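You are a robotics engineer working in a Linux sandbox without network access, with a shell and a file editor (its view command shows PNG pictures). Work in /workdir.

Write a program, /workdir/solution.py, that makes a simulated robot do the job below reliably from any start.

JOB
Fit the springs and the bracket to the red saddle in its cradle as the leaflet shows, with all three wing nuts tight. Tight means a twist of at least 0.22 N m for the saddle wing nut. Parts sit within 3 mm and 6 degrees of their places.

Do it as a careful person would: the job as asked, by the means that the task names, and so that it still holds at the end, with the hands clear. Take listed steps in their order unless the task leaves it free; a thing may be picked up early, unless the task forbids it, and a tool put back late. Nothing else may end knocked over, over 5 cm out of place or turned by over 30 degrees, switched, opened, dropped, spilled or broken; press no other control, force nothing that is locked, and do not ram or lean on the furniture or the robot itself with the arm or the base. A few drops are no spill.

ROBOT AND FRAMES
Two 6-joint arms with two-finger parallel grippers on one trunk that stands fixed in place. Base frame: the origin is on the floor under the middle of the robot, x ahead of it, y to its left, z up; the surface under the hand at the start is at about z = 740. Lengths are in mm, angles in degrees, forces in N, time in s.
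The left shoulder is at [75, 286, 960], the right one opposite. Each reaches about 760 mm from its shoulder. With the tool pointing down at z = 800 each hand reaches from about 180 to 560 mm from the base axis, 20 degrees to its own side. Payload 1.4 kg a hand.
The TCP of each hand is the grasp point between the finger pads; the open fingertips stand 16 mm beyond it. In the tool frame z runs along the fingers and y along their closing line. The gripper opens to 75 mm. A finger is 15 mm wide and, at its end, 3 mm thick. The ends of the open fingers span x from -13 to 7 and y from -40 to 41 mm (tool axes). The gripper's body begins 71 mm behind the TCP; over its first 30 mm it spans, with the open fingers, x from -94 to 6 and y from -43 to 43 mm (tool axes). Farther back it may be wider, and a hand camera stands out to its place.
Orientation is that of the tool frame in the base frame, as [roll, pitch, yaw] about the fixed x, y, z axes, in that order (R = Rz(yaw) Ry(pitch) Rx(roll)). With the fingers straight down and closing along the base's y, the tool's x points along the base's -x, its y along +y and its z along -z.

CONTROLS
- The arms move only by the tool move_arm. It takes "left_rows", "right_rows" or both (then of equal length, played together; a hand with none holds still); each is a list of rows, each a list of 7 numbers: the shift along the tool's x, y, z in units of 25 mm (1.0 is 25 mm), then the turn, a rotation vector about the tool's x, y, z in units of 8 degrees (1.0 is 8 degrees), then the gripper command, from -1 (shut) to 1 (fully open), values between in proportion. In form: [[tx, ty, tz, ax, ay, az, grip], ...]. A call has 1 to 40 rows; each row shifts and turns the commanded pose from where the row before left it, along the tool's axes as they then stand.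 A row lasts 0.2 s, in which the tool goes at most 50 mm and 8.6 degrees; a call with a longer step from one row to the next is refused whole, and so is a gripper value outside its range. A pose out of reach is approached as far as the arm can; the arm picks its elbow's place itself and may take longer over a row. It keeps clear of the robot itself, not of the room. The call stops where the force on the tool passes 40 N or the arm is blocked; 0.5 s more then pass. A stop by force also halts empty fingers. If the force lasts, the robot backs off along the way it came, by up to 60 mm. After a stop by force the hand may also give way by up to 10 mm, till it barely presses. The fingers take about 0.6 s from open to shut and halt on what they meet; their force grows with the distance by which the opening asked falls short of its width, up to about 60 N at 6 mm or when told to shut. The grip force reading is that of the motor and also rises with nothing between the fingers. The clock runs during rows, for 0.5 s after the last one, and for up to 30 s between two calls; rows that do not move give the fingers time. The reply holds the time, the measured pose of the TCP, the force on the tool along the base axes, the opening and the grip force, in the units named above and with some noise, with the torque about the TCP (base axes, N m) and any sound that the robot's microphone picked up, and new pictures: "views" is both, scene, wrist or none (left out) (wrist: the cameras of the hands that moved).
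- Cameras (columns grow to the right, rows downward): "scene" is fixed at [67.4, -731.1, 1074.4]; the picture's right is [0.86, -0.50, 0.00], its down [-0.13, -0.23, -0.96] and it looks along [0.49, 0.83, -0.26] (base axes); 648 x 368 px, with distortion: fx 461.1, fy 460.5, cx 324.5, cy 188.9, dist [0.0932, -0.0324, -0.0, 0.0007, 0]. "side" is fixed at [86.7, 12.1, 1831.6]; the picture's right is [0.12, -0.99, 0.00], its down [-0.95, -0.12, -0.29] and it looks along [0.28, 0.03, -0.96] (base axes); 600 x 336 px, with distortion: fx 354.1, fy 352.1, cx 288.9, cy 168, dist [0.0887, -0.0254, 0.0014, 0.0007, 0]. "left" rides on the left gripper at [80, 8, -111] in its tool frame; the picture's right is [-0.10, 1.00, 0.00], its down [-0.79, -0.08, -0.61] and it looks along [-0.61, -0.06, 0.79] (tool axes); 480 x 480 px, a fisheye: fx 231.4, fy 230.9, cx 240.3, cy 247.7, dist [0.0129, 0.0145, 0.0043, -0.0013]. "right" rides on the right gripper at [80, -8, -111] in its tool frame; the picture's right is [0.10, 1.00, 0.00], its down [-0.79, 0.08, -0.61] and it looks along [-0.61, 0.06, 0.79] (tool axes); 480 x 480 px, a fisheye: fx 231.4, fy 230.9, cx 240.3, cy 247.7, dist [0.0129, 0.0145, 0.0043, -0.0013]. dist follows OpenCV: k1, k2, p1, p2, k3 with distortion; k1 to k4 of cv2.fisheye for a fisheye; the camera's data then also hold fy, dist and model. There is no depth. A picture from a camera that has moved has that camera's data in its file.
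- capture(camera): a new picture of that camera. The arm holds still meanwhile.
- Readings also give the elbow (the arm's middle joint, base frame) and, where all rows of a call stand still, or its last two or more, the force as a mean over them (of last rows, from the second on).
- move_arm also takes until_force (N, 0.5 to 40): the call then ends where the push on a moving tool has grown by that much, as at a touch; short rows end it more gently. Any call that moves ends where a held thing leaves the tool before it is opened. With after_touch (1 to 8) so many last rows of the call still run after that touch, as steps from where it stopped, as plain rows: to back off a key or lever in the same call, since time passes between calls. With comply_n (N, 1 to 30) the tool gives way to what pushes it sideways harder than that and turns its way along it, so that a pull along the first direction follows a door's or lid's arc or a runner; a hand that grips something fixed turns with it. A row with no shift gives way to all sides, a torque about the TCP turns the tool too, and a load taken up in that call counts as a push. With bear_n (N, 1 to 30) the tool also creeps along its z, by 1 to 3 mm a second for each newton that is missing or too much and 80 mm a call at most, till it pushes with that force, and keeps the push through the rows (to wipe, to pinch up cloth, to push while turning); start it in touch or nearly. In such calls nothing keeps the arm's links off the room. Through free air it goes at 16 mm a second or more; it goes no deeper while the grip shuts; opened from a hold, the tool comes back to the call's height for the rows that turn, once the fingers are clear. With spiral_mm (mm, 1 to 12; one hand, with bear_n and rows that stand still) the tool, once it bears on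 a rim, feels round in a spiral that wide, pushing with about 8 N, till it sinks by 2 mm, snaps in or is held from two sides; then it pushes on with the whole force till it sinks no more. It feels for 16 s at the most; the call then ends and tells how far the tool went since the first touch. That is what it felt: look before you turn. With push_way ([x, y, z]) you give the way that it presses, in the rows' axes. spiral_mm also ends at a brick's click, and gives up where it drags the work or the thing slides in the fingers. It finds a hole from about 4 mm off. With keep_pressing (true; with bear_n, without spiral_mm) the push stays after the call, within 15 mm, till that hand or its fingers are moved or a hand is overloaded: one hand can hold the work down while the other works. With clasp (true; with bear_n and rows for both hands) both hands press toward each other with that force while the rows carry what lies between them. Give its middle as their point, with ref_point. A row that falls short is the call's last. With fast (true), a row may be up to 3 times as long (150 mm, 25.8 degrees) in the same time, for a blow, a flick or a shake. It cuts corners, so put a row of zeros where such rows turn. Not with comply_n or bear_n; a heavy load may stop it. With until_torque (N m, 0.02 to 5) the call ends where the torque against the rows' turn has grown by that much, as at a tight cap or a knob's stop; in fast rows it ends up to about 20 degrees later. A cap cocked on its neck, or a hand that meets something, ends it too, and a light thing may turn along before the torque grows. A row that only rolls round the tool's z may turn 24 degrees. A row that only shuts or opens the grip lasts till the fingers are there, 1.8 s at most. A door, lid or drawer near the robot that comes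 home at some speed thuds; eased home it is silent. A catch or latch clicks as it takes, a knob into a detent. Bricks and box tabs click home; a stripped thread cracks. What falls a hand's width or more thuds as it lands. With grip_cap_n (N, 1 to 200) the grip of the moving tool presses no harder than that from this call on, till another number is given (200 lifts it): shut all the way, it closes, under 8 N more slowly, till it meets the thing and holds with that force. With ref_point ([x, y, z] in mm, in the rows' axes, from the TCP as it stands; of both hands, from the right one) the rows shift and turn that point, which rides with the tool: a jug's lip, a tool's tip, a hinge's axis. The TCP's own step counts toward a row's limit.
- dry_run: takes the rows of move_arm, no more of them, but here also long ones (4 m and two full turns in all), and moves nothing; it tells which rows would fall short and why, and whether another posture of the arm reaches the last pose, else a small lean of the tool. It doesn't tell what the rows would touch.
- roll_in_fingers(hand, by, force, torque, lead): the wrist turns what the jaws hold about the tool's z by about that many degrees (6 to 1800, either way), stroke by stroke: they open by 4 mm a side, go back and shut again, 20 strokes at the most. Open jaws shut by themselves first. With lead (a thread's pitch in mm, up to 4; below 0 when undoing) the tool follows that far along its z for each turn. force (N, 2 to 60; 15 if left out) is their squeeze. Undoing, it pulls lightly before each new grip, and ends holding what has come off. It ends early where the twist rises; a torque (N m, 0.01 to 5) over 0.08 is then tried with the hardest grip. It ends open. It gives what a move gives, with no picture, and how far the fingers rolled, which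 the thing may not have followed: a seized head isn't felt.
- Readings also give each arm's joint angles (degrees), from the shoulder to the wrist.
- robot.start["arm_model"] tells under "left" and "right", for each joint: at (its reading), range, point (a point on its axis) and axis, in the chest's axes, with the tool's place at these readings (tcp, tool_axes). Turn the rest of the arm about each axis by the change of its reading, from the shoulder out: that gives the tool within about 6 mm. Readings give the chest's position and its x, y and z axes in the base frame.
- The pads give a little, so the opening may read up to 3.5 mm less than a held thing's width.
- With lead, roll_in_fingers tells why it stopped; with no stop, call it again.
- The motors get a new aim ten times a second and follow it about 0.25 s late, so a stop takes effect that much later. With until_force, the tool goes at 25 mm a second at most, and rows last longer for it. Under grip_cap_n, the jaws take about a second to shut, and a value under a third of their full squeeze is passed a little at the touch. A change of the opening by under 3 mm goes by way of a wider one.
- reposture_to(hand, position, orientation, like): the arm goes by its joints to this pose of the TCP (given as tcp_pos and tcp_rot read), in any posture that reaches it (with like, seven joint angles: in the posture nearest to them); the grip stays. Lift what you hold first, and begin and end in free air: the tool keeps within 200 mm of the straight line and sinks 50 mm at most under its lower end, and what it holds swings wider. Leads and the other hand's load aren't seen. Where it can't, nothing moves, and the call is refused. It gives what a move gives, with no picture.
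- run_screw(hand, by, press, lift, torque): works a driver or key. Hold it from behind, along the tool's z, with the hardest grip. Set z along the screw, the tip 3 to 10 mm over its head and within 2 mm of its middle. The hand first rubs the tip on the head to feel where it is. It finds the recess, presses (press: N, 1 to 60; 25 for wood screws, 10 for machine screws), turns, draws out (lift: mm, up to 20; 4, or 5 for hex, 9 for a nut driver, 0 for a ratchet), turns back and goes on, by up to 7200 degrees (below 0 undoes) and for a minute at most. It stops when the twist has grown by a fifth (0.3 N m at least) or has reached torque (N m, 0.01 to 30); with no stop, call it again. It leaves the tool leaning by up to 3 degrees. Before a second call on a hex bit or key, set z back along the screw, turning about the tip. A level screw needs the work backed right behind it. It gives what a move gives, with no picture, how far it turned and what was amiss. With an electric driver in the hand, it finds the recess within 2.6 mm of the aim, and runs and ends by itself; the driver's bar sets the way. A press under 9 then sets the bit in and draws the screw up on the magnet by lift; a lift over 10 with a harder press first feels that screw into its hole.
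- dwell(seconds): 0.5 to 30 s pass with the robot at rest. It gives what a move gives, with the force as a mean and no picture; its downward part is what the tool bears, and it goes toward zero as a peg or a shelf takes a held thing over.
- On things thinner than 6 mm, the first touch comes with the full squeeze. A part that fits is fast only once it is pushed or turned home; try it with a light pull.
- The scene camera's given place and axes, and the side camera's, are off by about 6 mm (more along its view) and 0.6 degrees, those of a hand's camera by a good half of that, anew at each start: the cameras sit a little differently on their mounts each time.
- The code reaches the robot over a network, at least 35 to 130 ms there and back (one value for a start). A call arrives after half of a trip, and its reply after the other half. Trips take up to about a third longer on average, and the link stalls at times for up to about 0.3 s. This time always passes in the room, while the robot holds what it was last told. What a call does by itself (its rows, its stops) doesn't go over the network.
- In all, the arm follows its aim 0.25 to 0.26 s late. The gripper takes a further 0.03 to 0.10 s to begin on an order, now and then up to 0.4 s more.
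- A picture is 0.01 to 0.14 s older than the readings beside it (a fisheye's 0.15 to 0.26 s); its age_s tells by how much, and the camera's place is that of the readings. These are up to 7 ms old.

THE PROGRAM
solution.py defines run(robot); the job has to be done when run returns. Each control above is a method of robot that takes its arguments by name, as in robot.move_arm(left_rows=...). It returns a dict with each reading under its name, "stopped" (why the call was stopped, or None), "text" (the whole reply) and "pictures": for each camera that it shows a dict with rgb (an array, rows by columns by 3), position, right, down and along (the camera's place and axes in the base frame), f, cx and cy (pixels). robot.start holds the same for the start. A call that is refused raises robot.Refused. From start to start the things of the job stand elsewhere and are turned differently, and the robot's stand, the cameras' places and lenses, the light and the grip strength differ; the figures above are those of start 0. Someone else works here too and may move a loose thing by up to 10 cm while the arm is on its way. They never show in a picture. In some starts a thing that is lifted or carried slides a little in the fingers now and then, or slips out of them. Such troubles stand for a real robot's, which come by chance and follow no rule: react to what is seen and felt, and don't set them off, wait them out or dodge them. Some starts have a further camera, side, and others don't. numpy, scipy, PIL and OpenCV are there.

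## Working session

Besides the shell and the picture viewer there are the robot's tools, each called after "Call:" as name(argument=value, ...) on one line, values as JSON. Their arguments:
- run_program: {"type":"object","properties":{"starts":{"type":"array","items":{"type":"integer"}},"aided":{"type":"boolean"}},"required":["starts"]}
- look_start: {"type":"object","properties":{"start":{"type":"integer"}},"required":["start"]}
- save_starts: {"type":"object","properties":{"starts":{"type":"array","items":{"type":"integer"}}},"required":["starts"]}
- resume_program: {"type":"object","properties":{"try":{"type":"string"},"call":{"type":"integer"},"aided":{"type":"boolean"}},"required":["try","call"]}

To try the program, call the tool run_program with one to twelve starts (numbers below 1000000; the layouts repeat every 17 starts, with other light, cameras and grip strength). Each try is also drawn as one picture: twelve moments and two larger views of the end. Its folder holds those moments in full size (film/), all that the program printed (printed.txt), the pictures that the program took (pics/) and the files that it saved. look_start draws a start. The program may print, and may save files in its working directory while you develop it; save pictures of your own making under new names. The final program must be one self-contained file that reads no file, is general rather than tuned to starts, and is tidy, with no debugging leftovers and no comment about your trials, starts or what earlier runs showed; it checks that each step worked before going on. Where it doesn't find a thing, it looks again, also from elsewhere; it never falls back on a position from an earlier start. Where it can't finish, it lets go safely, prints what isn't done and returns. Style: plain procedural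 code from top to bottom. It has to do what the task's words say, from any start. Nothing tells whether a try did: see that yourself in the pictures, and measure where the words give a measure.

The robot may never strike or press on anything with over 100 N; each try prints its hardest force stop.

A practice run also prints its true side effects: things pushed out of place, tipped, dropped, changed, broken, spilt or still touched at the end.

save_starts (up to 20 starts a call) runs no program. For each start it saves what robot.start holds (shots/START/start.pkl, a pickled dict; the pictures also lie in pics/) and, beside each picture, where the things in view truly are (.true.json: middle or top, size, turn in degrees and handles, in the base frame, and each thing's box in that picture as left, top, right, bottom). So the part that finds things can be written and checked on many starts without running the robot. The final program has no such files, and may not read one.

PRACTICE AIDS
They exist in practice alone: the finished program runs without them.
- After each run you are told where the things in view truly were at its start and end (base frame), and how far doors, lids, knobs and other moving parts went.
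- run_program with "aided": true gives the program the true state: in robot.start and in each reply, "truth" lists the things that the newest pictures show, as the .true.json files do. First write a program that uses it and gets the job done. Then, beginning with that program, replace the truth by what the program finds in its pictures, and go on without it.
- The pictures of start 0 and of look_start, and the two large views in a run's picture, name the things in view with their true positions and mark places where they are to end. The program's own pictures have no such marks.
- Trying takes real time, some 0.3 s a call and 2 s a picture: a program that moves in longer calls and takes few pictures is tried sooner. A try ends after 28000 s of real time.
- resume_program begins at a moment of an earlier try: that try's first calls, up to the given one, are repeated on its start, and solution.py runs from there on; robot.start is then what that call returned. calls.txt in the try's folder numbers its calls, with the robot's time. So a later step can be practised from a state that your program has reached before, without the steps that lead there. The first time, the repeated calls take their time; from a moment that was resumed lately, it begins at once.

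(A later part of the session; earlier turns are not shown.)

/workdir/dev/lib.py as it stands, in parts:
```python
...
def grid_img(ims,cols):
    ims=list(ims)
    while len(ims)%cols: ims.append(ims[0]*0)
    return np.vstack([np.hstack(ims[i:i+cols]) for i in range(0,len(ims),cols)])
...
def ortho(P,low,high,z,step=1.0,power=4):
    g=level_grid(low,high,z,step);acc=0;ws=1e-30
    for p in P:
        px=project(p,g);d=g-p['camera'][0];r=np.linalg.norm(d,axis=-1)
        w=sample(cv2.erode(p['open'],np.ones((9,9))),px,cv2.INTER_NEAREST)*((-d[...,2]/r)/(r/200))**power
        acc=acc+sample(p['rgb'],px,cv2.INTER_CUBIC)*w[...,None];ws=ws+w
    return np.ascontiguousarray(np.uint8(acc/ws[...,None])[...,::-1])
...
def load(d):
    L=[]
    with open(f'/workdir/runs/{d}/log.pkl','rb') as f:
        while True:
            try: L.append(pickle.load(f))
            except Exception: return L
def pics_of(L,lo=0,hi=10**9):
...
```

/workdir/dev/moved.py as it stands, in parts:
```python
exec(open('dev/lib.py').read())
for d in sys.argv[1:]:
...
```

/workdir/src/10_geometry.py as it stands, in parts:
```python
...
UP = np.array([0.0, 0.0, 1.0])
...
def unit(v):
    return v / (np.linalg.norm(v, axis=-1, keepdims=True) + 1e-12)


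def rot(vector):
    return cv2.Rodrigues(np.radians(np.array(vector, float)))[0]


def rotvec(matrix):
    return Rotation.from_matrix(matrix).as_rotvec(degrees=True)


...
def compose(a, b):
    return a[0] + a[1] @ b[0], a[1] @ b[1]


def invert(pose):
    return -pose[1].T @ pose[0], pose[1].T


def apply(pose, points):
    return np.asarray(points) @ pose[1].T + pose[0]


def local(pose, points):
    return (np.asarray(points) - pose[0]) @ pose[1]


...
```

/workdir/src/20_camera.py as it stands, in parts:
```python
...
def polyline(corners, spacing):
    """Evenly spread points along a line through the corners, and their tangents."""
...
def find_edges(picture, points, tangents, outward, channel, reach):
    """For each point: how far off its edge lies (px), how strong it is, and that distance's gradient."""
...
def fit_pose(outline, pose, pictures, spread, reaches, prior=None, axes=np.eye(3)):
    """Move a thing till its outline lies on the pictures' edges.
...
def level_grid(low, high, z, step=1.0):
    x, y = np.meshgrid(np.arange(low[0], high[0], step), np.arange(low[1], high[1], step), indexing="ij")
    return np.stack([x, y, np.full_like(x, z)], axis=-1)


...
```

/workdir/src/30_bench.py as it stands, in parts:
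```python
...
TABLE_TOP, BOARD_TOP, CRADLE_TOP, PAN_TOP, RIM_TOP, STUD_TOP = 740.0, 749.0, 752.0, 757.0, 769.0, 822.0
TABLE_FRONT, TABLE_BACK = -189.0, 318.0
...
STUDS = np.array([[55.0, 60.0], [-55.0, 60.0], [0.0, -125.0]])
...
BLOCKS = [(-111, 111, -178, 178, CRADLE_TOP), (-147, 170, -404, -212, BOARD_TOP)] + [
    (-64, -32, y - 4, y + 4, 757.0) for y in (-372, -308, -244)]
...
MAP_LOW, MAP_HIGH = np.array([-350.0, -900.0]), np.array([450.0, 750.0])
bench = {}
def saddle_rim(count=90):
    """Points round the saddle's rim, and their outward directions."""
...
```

View /workdir/tmp/a.png

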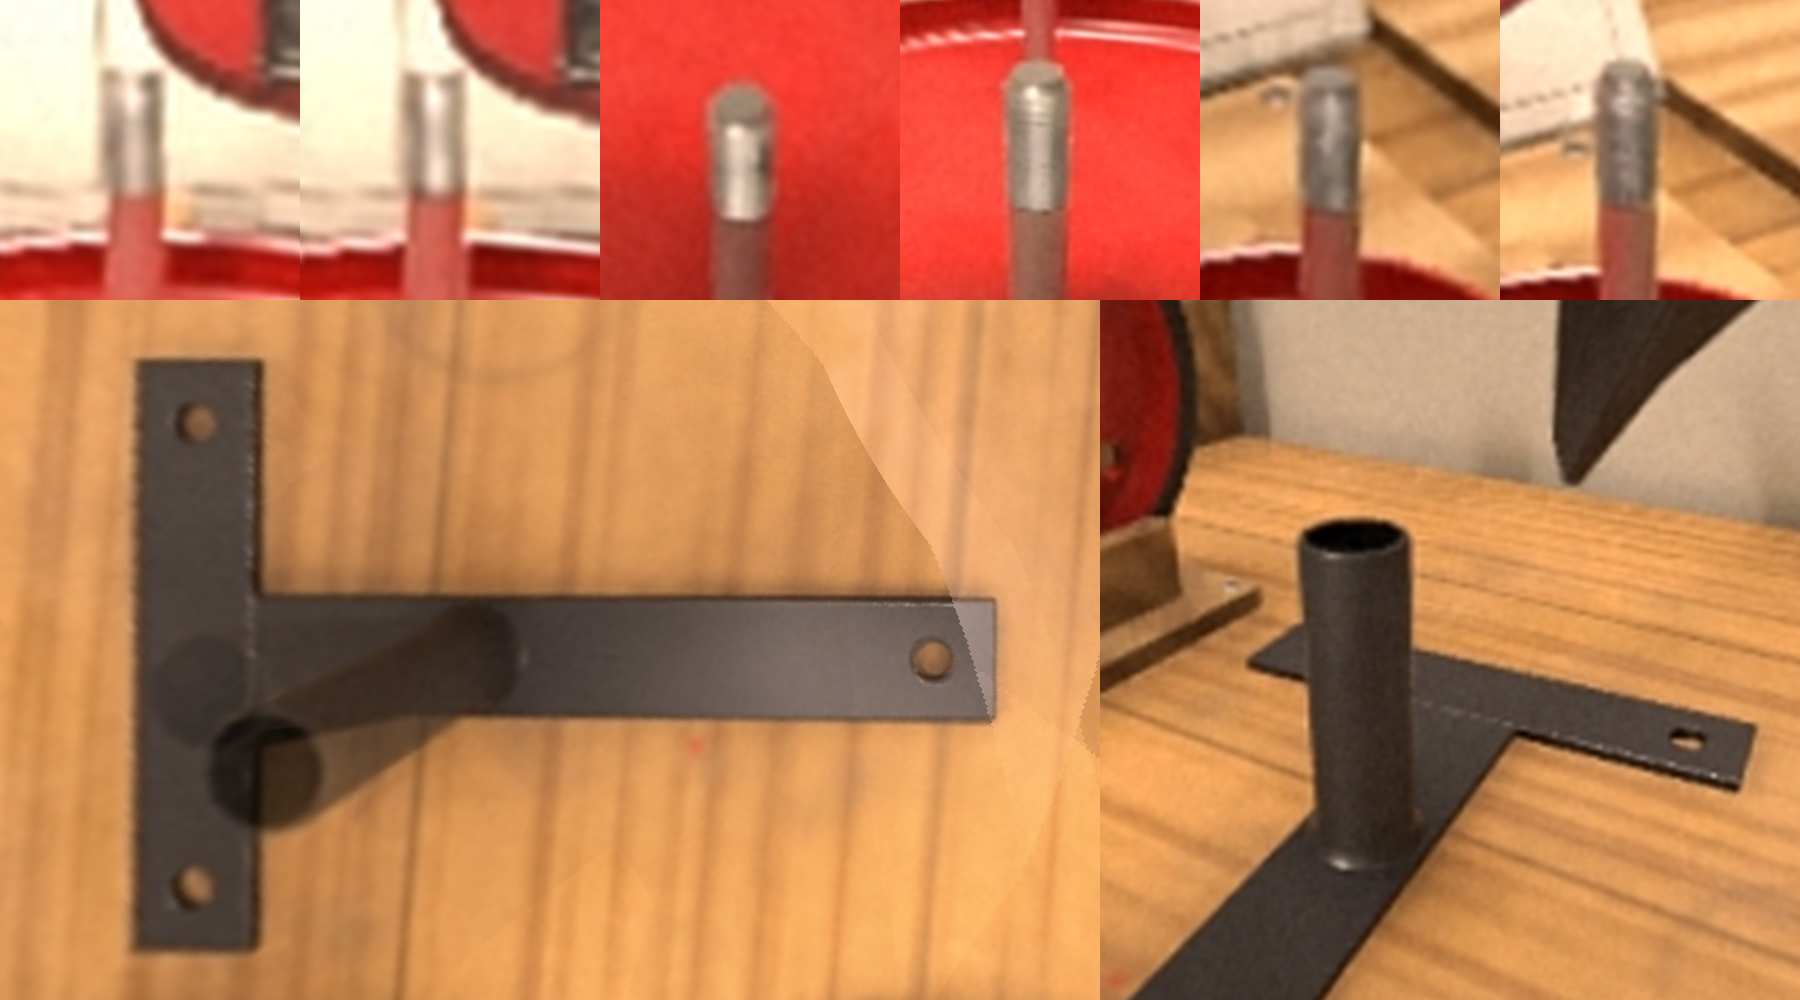

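```bash
cd /workdir && cat > src/40_parts.py <<'E'
# ---------------------------------------------------------------- the parts' shapes
# A part's frame lies in the middle of its underside, as fitted. Its round body is a list of tubes:
# (inner radius, outer radius below, outer radius above, z from, z to).

TUBES = {"pad": [(4.4, 16, 16, 0, 7), (4.4, 9.5, 9.5, 7, 10.5), (4.4, 9.5, 7.3, 10.5, 13)],
         "spring": [(10.5, 14, 14, 0, 40)],
         "spacer": [(10.3, 13, 13, 0, 43)],
         "cup": [(4.4, 7.3, 9.5, 0, 2.5), (4.4, 9.5, 9.5, 2.5, 7), (4.4, 15.5, 15.5, 7, 10)],
         "bracket": [(9, 11.2, 11.2, 4, 74)],
         "washer": [(4.5, 11, 11, 0, 2)],
         "nut": [(3.9, 8.5, 7.15, 0, 11)],
         "block": [(3, 15, 15, 0, 72)],
         "stud": [(0, 4, 4, -20, -1), (0, 4, 3, -1, 0)]}
WING = np.array([(7.5, 3.3), (15, 6.5), (19.5, 10), (20.5, 21), (18.5, 23), (14, 23), (11.5, 20.5), (7, 11)])
WING_THICKNESS, PLATE_THICKNESS = 3.8, 4.0
POST = np.array([0.0, -10.5])
PLATE = np.array([(15, -130), (15, 55), (74, 55), (74, 85), (-74, 85), (-74, 55), (-15, 55), (-15, -130)], float)

parts = []


def within(polygon, u, v):
    inside = np.zeros(np.shape(u), bool)
    for (u0, v0), (u1, v1) in zip(polygon, np.roll(polygon, 1, axis=0)):
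        if v0 != v1:
            inside ^= ((v0 > v) != (v1 > v)) & (u < u0 + (v - v0) * (u1 - u0) / (v1 - v0))
    return inside


def solid(kind, points):
    x, y, z = np.moveaxis(points, -1, 0)
    r = np.hypot(x, y)
    inside = np.zeros(r.shape, bool)
    for hole, below, above, z0, z1 in TUBES[kind]:
        inside |= (z >= z0) & (z <= z1) & (r >= hole) & (r <= below + (z - z0) / (z1 - z0) * (above - below))
    if kind == "nut":
        inside |= (np.abs(y) < WING_THICKNESS / 2) & within(WING, np.abs(x), z)
    if kind == "bracket":
        inside |= (z >= 0) & (z <= PLATE_THICKNESS) & within(PLATE, x, y)
    return inside


def circle(count):
    turn = np.arange(count) * 2 * np.pi / count
    return np.c_[np.cos(turn), np.sin(turn), 0 * turn]


@cache
def skin(kind, spacing):
    """Points all over a part's surface."""
    points = []
    for hole, below, above, z0, z1 in TUBES[kind]:
        corners = [(hole, z0), (below, z0), (above, z1), (hole, z1)]
        for r, z in np.vstack([corners, polyline(corners + corners[:1], spacing)[0]]):
            points.append(r * circle(int(6.3 * r / spacing) + 4) + z * UP)
    if kind in ("nut", "bracket"):
        polygon = WING if kind == "nut" else PLATE
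        flat = level_grid(polygon.min(0), polygon.max(0), 0, spacing).reshape(-1, 3)[:, :2]
        flat = np.vstack([flat[within(polygon, *flat.T)], polygon, polyline([*polygon, polygon[0]], spacing)[0]])
        if kind == "nut":
            points += [np.insert(flat * [side, 1], 1, y * WING_THICKNESS / 2, axis=1)
                       for side in (-1, 1) for y in np.linspace(-1, 1, int(WING_THICKNESS / spacing) + 2)]
        else:
            points += [np.insert(flat, 2, z, axis=1) for z in (0, PLATE_THICKNESS)]
    return np.vstack(points)


def height_of(kind):
    return WING[:, 1].max() if kind == "nut" else TUBES[kind][-1][4]


def middle(part):
    return apply(part["pose"], UP * height_of(part["kind"]) / 2)


def part_outline(kind, eye):
    """The edges of a part that show from eye: a dark part's contour, and a metal part's rims too."""
    channel = {"pad": "dark", "bracket": "dark"}.get(kind, "colour")
    edges = []
    for hole, below, above, z0, z1 in TUBES[kind]:
        for r, z, face in ((below, z0, -1), (above, z1, 1)):
            ring = circle(int(2 * r) + 8)
            sight = unit(eye - r * ring - z * UP)
            end_shows = face * sight[:, 2] > 0
            side_shows = (sight * (ring + UP * (below - above) / (z1 - z0))).sum(1) > 0
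            rim = end_shows & (channel == "colour") & (kind != "stud")
            keep = rim | ((end_shows != side_shows) & (channel == "dark" or z1 - z0 > 3 or kind == "stud"))
            edges.append(np.c_[r * ring + z * UP, np.cross(UP, ring), ring + 0.3 * face * UP, rim][keep])
            ring = circle(int(2 * hole) + 8)
            if rim.all() and face * sight[0, 2] > 0.3:
                edges.append(np.c_[hole * ring + z * UP, np.cross(UP, ring), 0.3 * face * UP - ring, ring[:, 2] + 1])
        for side in (-1, 1) if z1 - z0 > 3 and np.hypot(*eye[:2]) > 0.25 * abs(eye[2]) else ():
            out = rot(UP * side * np.degrees(np.arccos(min(1, below / np.hypot(*eye[:2]))))) @ unit(eye * [1, 1, 0])
            points, tangents = polyline([below * out + z0 * UP, above * out + z1 * UP], 2.5)
            edges.append(np.c_[points, tangents, 0 * points + out, 0 * points[:, 0]])
    if kind == "nut":
        for side in (-1, 1):
            points, tangents = polyline(np.insert(WING * [side, 1], 1, 0, axis=1), 2.5)
            out = side * np.cross([0, 1, 0], tangents)
            face = -np.sign(((eye - points) * out).sum(1) * eye[1])[:, None] * np.array([0, 1, 0])
            edges.append(np.c_[points + face * WING_THICKNESS / 2, tangents, out + face, 0 * points[:, 0]])
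    if kind == "bracket":
        lines = [polyline(np.insert([*PLATE, PLATE[0]], 2, 0, axis=1), 5)]
        lines += [(5 * circle(12) + [*(hole - POST), 0], np.cross(circle(12), UP)) for hole in STUDS]
        for points, tangents in lines:
            out = np.cross(tangents, UP)
            face = -np.sign(((eye - points) * out).sum(1))[:, None] * UP
            edges.append(np.c_[points + (face + UP) * PLATE_THICKNESS / 2, tangents, out + face, 0 * points[:, 0]])
    points, tangents, outward, rim = np.split(np.vstack(edges), [3, 6, 9], axis=1)
    steps = np.r_[0.3, 0.7, np.arange(1.2, 110 if kind == "bracket" else 45, 1.2)]
    sight = unit(eye - points)[:, None] * steps[:, None]
    beside = (points + 0.5 * unit(outward))[:, None]
    keep = ~solid(kind, beside + sight).any(1) & ((rim[:, 0] > 0) | ~solid(kind, beside - sight).any(1))
    keep &= ~solid(kind, points + 0.2 * outward * [-1, -1, 1]) | (rim[:, 0] == 0)
    return [(points[keep], tangents[keep], outward[keep], channel)]


def map_obstacles(without=None):
    """Bring the height maps up to date: with every thing as it is, and with every thing widened."""
    heights = bench["heights"].copy()
    for x, y in np.int32(STUDS - MAP_LOW + 0.5):
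        cv2.circle(heights, (y, x), 4, STUD_TOP, -1)
    for part in parts:
        if part is not without:
            points = local(bench["frame"], apply(part["pose"], skin(part["kind"], 0.8)))
            cells = np.int32(np.clip(points[:, :2], MAP_LOW, MAP_HIGH - 1) - MAP_LOW + 0.5)
            np.maximum.at(heights, tuple(cells.T), points[:, 2])
    bench["near"] = cv2.dilate(heights, np.ones((3, 3)))
    bench["wide"] = cv2.dilate(heights, cv2.getStructuringElement(cv2.MORPH_ELLIPSE, (23, 23)))


E
sed -i '1i from functools import cache, partial\n' src/10_geometry.py
sed -i 's/^STUDS = .*/STUDS = np.array([[58.0, 59.5], [-58.0, 59.5], [0.0, -125.5]])/' src/30_bench.py
rm -f tmp/a.png; cat > tmp/b.py <<'E'
exec(open('dev/lib.py').read())
def studs_outline(eye):
    out=[]
    for xy in STUDS:
        o=np.array([*xy,STUD_TOP]);p,t,n,c=part_outline('stud',eye-o)[0];out.append((p+o,t,n,c))
    return out
ims=[];R=[]
for s in (17,18,24,27):
    P=pics_of(load(f'006_start{s}'),0,72 if s!=18 else 49)
    P=[p for p in P if np.linalg.norm(p['camera'][0]-bench['frame'][0]-[0,0,800])<330]
    S,sup=fit_pose(studs_outline,bench['frame'],P,[20,20,5,.001,.001,5],[5,4,3,2,1.5]);print(s,len(P),S[0],rotvec(S[1]),sup)
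    for xy in STUDS:
        X,sup=fit_pose(partial(part_outline,'stud'),(apply(S,[*xy,STUD_TOP]),np.eye(3)),P,[5,5,5,.001,.001,.001],[3,2,1.5]);print('  ',local(S,X[0]),sup)
    pts,out=saddle_rim(180)
    for p in P:
        eye=local(S,p['camera'][0]);far=np.flatnonzero((unit(pts-eye)*out).sum(1)>0)
        if len(far)==0: continue
        m,st,sl=find_edges(p,apply(S,pts[far]),np.cross(UP,out[far]),out[far],'red',5)
        for i,a,b,c in zip(far,m,st,sl):
            if b>.1: R.append((i,a,c@out[i],c[2]))
    Q=[dict(p,camera=compose(invert(S),p['camera'])) for p in P]
    if s in(17,24): 
        im=ortho(Q,(-110,-180),(110,180),RIM_TOP,.4,10)
        for x in pts[::2]: cv2.circle(im,(int((x[1]+180)*2.5),int((x[0]+110)*2.5)),1,(0,255,0),-1)
        ims.append(im)
R=np.array(R);A=np.zeros((len(R),46));A[np.arange(len(R)),R[:,0].astype(int)//4]=R[:,2];A[:,-1]=R[:,3];w=np.ones(len(R))
for _ in range(10):
    x=np.linalg.lstsq(A*w[:,None],R[:,1]*w,rcond=None)[0];r=A@x-R[:,1];w=1/np.sqrt(1+(r/.5)**2)
print(x,np.median(abs(r)));print((pts+out*np.repeat(x[:-1],4)[:,None])[2::4,:2].round(1).tolist())
cv2.imwrite('tmp/a.png',grid_img(ims,2))
E
python tmp/b.py
```

```text
17 22 [466.13 191.94   0.27] [ 0.   -0.    0.23] 0.4545145693943852
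   [ 58.68  59.96 821.83] 0.5314441014256465
   [-58.26  59.71 822.54] 0.40675505253571226
   [   0.01 -125.1   822.08] 0.5081338280437442
18 7 [514.77 142.39  -0.41] [ 0.   -0.   -0.06] 0.5306188344552178
   [ 57.28  59.7  822.2 ] 0.6387532405711921
   [-57.77  59.67 821.72] 0.5454409733137662
   [   0.25 -125.    822.11] 0.6516532463049903
24 21 [413.39 242.45   0.6 ] [-0.    0.   -0.25] 0.44515752833503064
   [ 57.41  59.57 822.28] 0.5521969285348152
   [-57.45  59.7  821.8 ] 0.4785210736709031
   [   0.1  -124.85  821.98] 0.49944569896876245
27 23 [362.77 241.87   0.46] [ 0.    0.   -0.13] 0.41009176304172407
   [ 57.68  59.97 822.29] 0.5071819879547448
   [-57.85  59.7  822.6 ] 0.5348969963768366
   [   0.56 -124.63  822.25] 0.5187550308267995
[-0.55 -0.82 -1.2  -1.53 -1.23 -1.25 -1.25 -1.08 -0.48 -0.42 -0.46 -0.46 -0.4  -0.28  0.08  0.44  0.66  0.9   1.04  1.16  1.74  1.58  1.82  1.93  2.24  2.47  2.88  3.15  3.59  4.04  3.97  3.47  3.55
  3.74  3.35  3.33  3.24  3.96  3.3   2.66  2.21  1.62  0.89  0.45  0.02  0.44] 0.5396019984081859
[[91.0, 36.2], [93.4, 52.1], [92.9, 68.1], [89.7, 83.8], [84.6, 98.8], [76.6, 112.7], [66.4, 125.0], [54.4, 135.5], [40.9, 144.2], [25.9, 150.0], [10.1, 153.0], [-6.0, 153.3], [-22.0, 151.0], [-37.3, 146.0], [-51.7, 138.7], [-64.7, 129.0], [-75.8, 117.1], [-84.7, 103.4], [-91.1, 88.4], [-94.8, 72.4], [-96.2, 56.0], [-94.0, 39.7], [-89.2, 22.7], [-82.1, 2.2], [-75.3, -18.3], [-68.4, -38.8], [-61.6, -59.4], [-54.8, -79.9], [-48.1, -100.4], [-41.4, -121.0], [-35.0, -137.4], [-26.1, -147.6], [-14.8, -154.7], [-1.7, -157.7], [11.6, -155.6], [23.4, -149.6], [32.6, -139.9], [39.5, -126.1], [46.0, -105.4], [52.5, -84.8], [59.2, -64.2], [65.8, -43.6], [72.2, -23.0], [79.0, -2.4], [85.7, 18.1]]
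```

View /workdir/tmp/a.png

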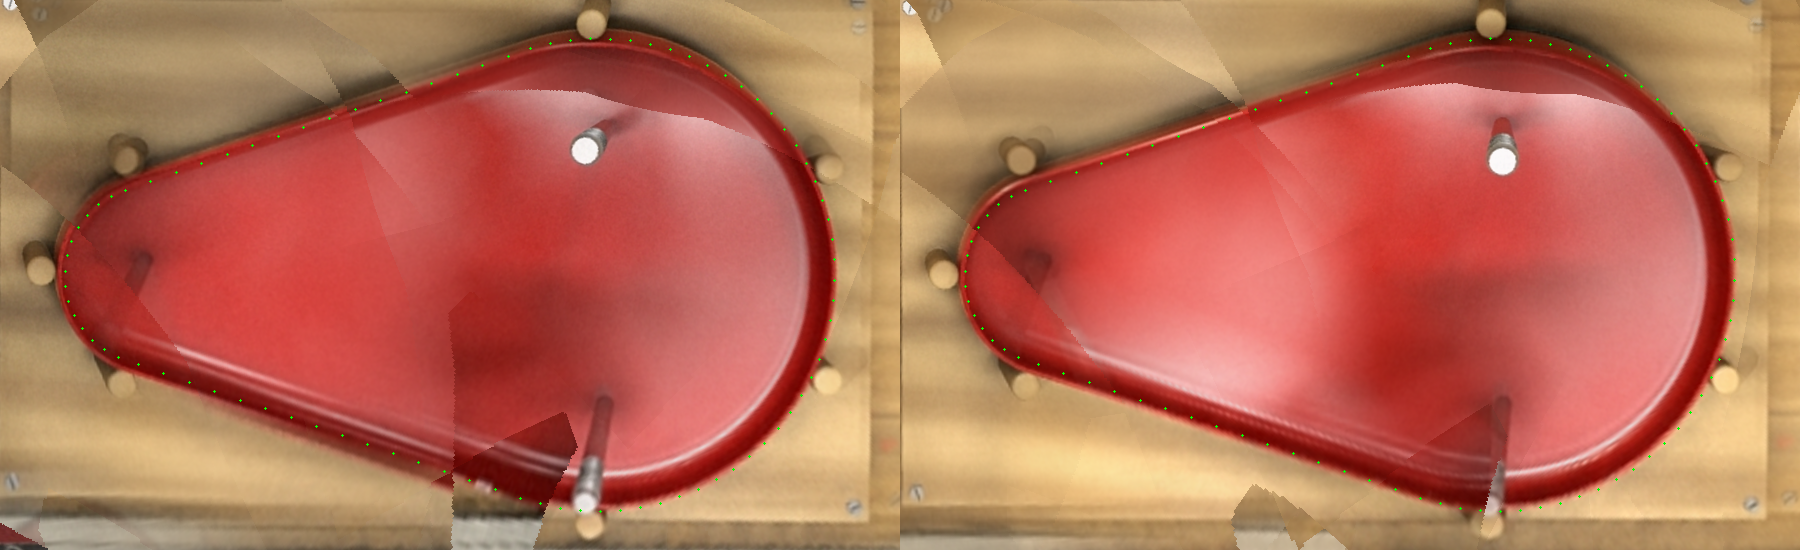

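```bash
cd /workdir && sed -i 's/^STUDS = .*/STUDS = np.array([[58.0, 61.5], [-58.0, 61.5], [0.0, -123.5]])/; s/^SADDLE_CIRCLES.*/SADDLE_CIRCLES = [(60.0, 95.0), (-116.0, 39.5)]/' src/30_bench.py && sed -i 's/^POST = .*/POST = np.array([0.0, -8.5])/' src/40_parts.py && cat > tmp/b.py <<'E'
exec(open('dev/lib.py').read())
def studs_outline(eye):
    out=[]
    for xy in STUDS:
        o=np.array([*xy,STUD_TOP]);p,t,n,c=part_outline('stud',eye-o)[0];out.append((p+o,t,n,c))
    return out
Q=[]
for s in (17,18,24,27):
    P=pics_of(load(f'006_start{s}'),0,72 if s!=18 else 49)
    S,sup=fit_pose(studs_outline,bench['frame'],[p for p in P if np.linalg.norm(p['camera'][0]-bench['frame'][0]-[0,0,800])<330],[20,20,.001,.001,.001,5],[5,4,3,2,1.5]);print(S[0])
    Q+=[dict(p,camera=compose(invert(S),p['camera'])) for p in P]
def rob(A,b):
    w=np.ones(len(b))
    for _ in range(15):
        x=np.linalg.lstsq(A*w[:,None],b*w,rcond=None)[0];r=A@x-b;w=1/np.sqrt(1+(r/.4)**2)
    return x,np.median(abs(r)),len(b)
pts,out=saddle_rim(180);bl=(pts[:,1]-out[:,1]*70-60)/-176;bl=np.r_[np.zeros(90),np.linspace(0,1,30),np.ones(30),np.linspace(1,0,30)]
A=[];b=[]
for p in Q:
    far=np.flatnonzero((unit(pts-p['camera'][0])*out).sum(1)>0)
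    m,st,sl=find_edges(p,pts[far],np.cross(UP,out[far]),out[far],'red',3)
    for i,a,s_,c in zip(far,m,st,sl):
        if s_>.1: A.append([c[1]*(1-bl[i]),c@out[i]*(1-bl[i]),c[1]*bl[i],c@out[i]*bl[i],c[2]]);b.append(a)
print(rob(np.array(A),np.array(b)))
for x0,x1,y0,y1,top in BLOCKS+[(TABLE_FRONT,TABLE_BACK,-470,-220,740)]:
    c=[(x0,y0,top),(x1,y0,top),(x1,y1,top),(x0,y1,top),(x0,y0,top)]
    for k,nm in enumerate(('y0','x1','y1','x0')):
        pts,tg=polyline(c[k:k+2],3);out=np.cross(tg,UP);A=[];b=[]
        for p in Q:
            m,st,sl=find_edges(p,pts,tg,out,'colour',4);ok=(st>.07)&(np.linalg.norm(pts-p['camera'][0],axis=1)<280)
            A+=list(np.c_[(sl*out).sum(1),sl[:,2]][ok]);b+=list(m[ok])
        if len(b)>5: print(top,nm,eval(nm),rob(np.array(A),np.array(b)),rob(np.array(A)[:,:1],np.array(b))[0])
E
python tmp/b.py
```

```text
[466.13 190.59   0.  ]
[514.87 140.73  -0.  ]
[413.81 241.05  -0.  ]
[363.14 240.6    0.  ]
(array([ 0.7 , -0.71, -0.7 ,  0.34,  0.24]), np.float64(0.5963809655631653), 7081)
752.0 y0 -178 (array([ 0.71, -0.19]), np.float64(0.6141899953167073), 2039) [0.71]
752.0 x1 111 (array([-1.86,  0.85]), np.float64(0.747088266416096), 1230) [-1.17]
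752.0 y1 178 (array([ 0.39, -1.02]), np.float64(0.5260522660685903), 1182) [0.34]
752.0 x0 -111 (array([2.02, 1.65]), np.float64(0.5293804770862107), 2507) [1.91]
749.0 y0 -404 (array([ 1.37, -0.59]), np.float64(0.6266309442408846), 1793) [1.33]
749.0 x1 170 (array([1.5 , 0.65]), np.float64(0.5535873713422736), 600) [1.97]
749.0 y1 -212 (array([-1.41, -0.49]), np.float64(0.6644240200859897), 2619) [-1.39]
749.0 x0 -147 (array([-0.65,  1.27]), np.float64(0.7946516971512403), 1128) [-0.24]
757.0 y0 -376 (array([ 1.37, -0.3 ]), np.float64(0.6761974051325821), 200) [1.42]
757.0 x1 -32 (array([-1.11, -0.59]), np.float64(0.6221173355352266), 40) [-1.18]
757.0 y1 -368 (array([-1.97,  0.25]), np.float64(0.5364532023402674), 192) [-2.05]
757.0 x0 -64 (array([0.54, 0.06]), np.float64(1.184787443468896), 54) [0.53]
757.0 y0 -312 (array([ 1.33, -0.02]), np.float64(0.3156466746944129), 185) [1.33]
757.0 x1 -32 (array([-1.5 ,  0.02]), np.float64(0.7089447468796322), 51) [-1.5]
757.0 y1 -304 (array([-1.68, -0.28]), np.float64(0.4746667370741293), 197) [-1.6]
757.0 x0 -64 (array([ 0.46, -1.05]), np.float64(0.7294152519816739), 43) [0.76]
757.0 y0 -248 (array([ 0.82, -0.69]), np.float64(0.7733368786197583), 350) [1.02]
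757.0 x1 -32 (array([-1.46, -0.23]), np.float64(0.7002580357065967), 72) [-1.52]
757.0 y1 -240 (array([-1.48,  0.01]), np.float64(0.8383091218627599), 294) [-1.48]
757.0 x0 -64 (array([1.04, 1.23]), np.float64(0.9133913983451665), 85) [0.64]
740 y0 -470 (array([0.09, 0.13]), np.float64(1.6553712795548432), 173) [0.1]
740 x1 318.0 (array([ 22.95, -15.36]), np.float64(0.26921787045811946), 88) [-0.18]
740 y1 -220 (array([1.05, 2.6 ]), np.float64(1.332215098509478), 1018) [0.18]
740 x0 -189.0 (array([ 2.43, -0.86]), np.float64(0.8249215039753519), 860) [2.15]
```

```bash
cd /workdir && ls . src dev runs tmp && wc -l src/* dev/*.py
```

```text
.:
__pycache__
dev
pics
runs
shots
solution.py
src
start0
tmp

dev:
base0.py
cam.py
e1.py
fing.py
fitm.py
kin.py
lib.py
mk.sh
mont.py
moved.py
mv.py
rec.py
sfm.py
t_cal.py
t_ortho.py

runs:
002_start0
003_start0
003_start1
003_start2
004_start17
004_start18
004_start19
004_start20
004_start22
004_start24
004_start25
004_start26
004_start27
004_start29
005_start0
006_start17
006_start18
006_start24
006_start27

src:
10_geometry.py
20_camera.py
30_bench.py
40_parts.py
50_motion.py

tmp:
a.png
b.png
b.py
cal17.pkl
cal18.pkl
cal19.pkl
cal20.pkl
cal22.pkl
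cal24.pkl
cal25.pkl
cal26.pkl
cal27.pkl
cal29.pkl
cloud17.pkl
cloud18.pkl
cloud19.pkl
cloud20.pkl
cloud24.pkl
cloud27.pkl
f.py
lens.py
match17.pkl
match18.pkl
match19.pkl
match20.pkl
match24.pkl
match27.pkl
o1
o2
scene0.png
scene1.png
scene2.png
sfm17.pkl
sfm18.pkl
sfm19.pkl
sfm20.pkl
sfm22.pkl
sfm24.pkl
sfm25.pkl
sfm26.pkl
sfm27.pkl
sfm29.pkl
sheet.py
side0.png
side1.png
side2.png
  121 src/10_geometry.py
  280 src/20_camera.py
   83 src/30_bench.py
  131 src/40_parts.py
  143 src/50_motion.py
   63 dev/base0.py
   10 dev/cam.py
   56 dev/e1.py
   34 dev/fing.py
   46 dev/fitm.py
   39 dev/kin.py
   48 dev/lib.py
   16 dev/mont.py
    9 dev/moved.py
   30 dev/mv.py
   39 dev/rec.py
   74 dev/sfm.py
   27 dev/t_cal.py
   17 dev/t_ortho.py
 1266 total
```

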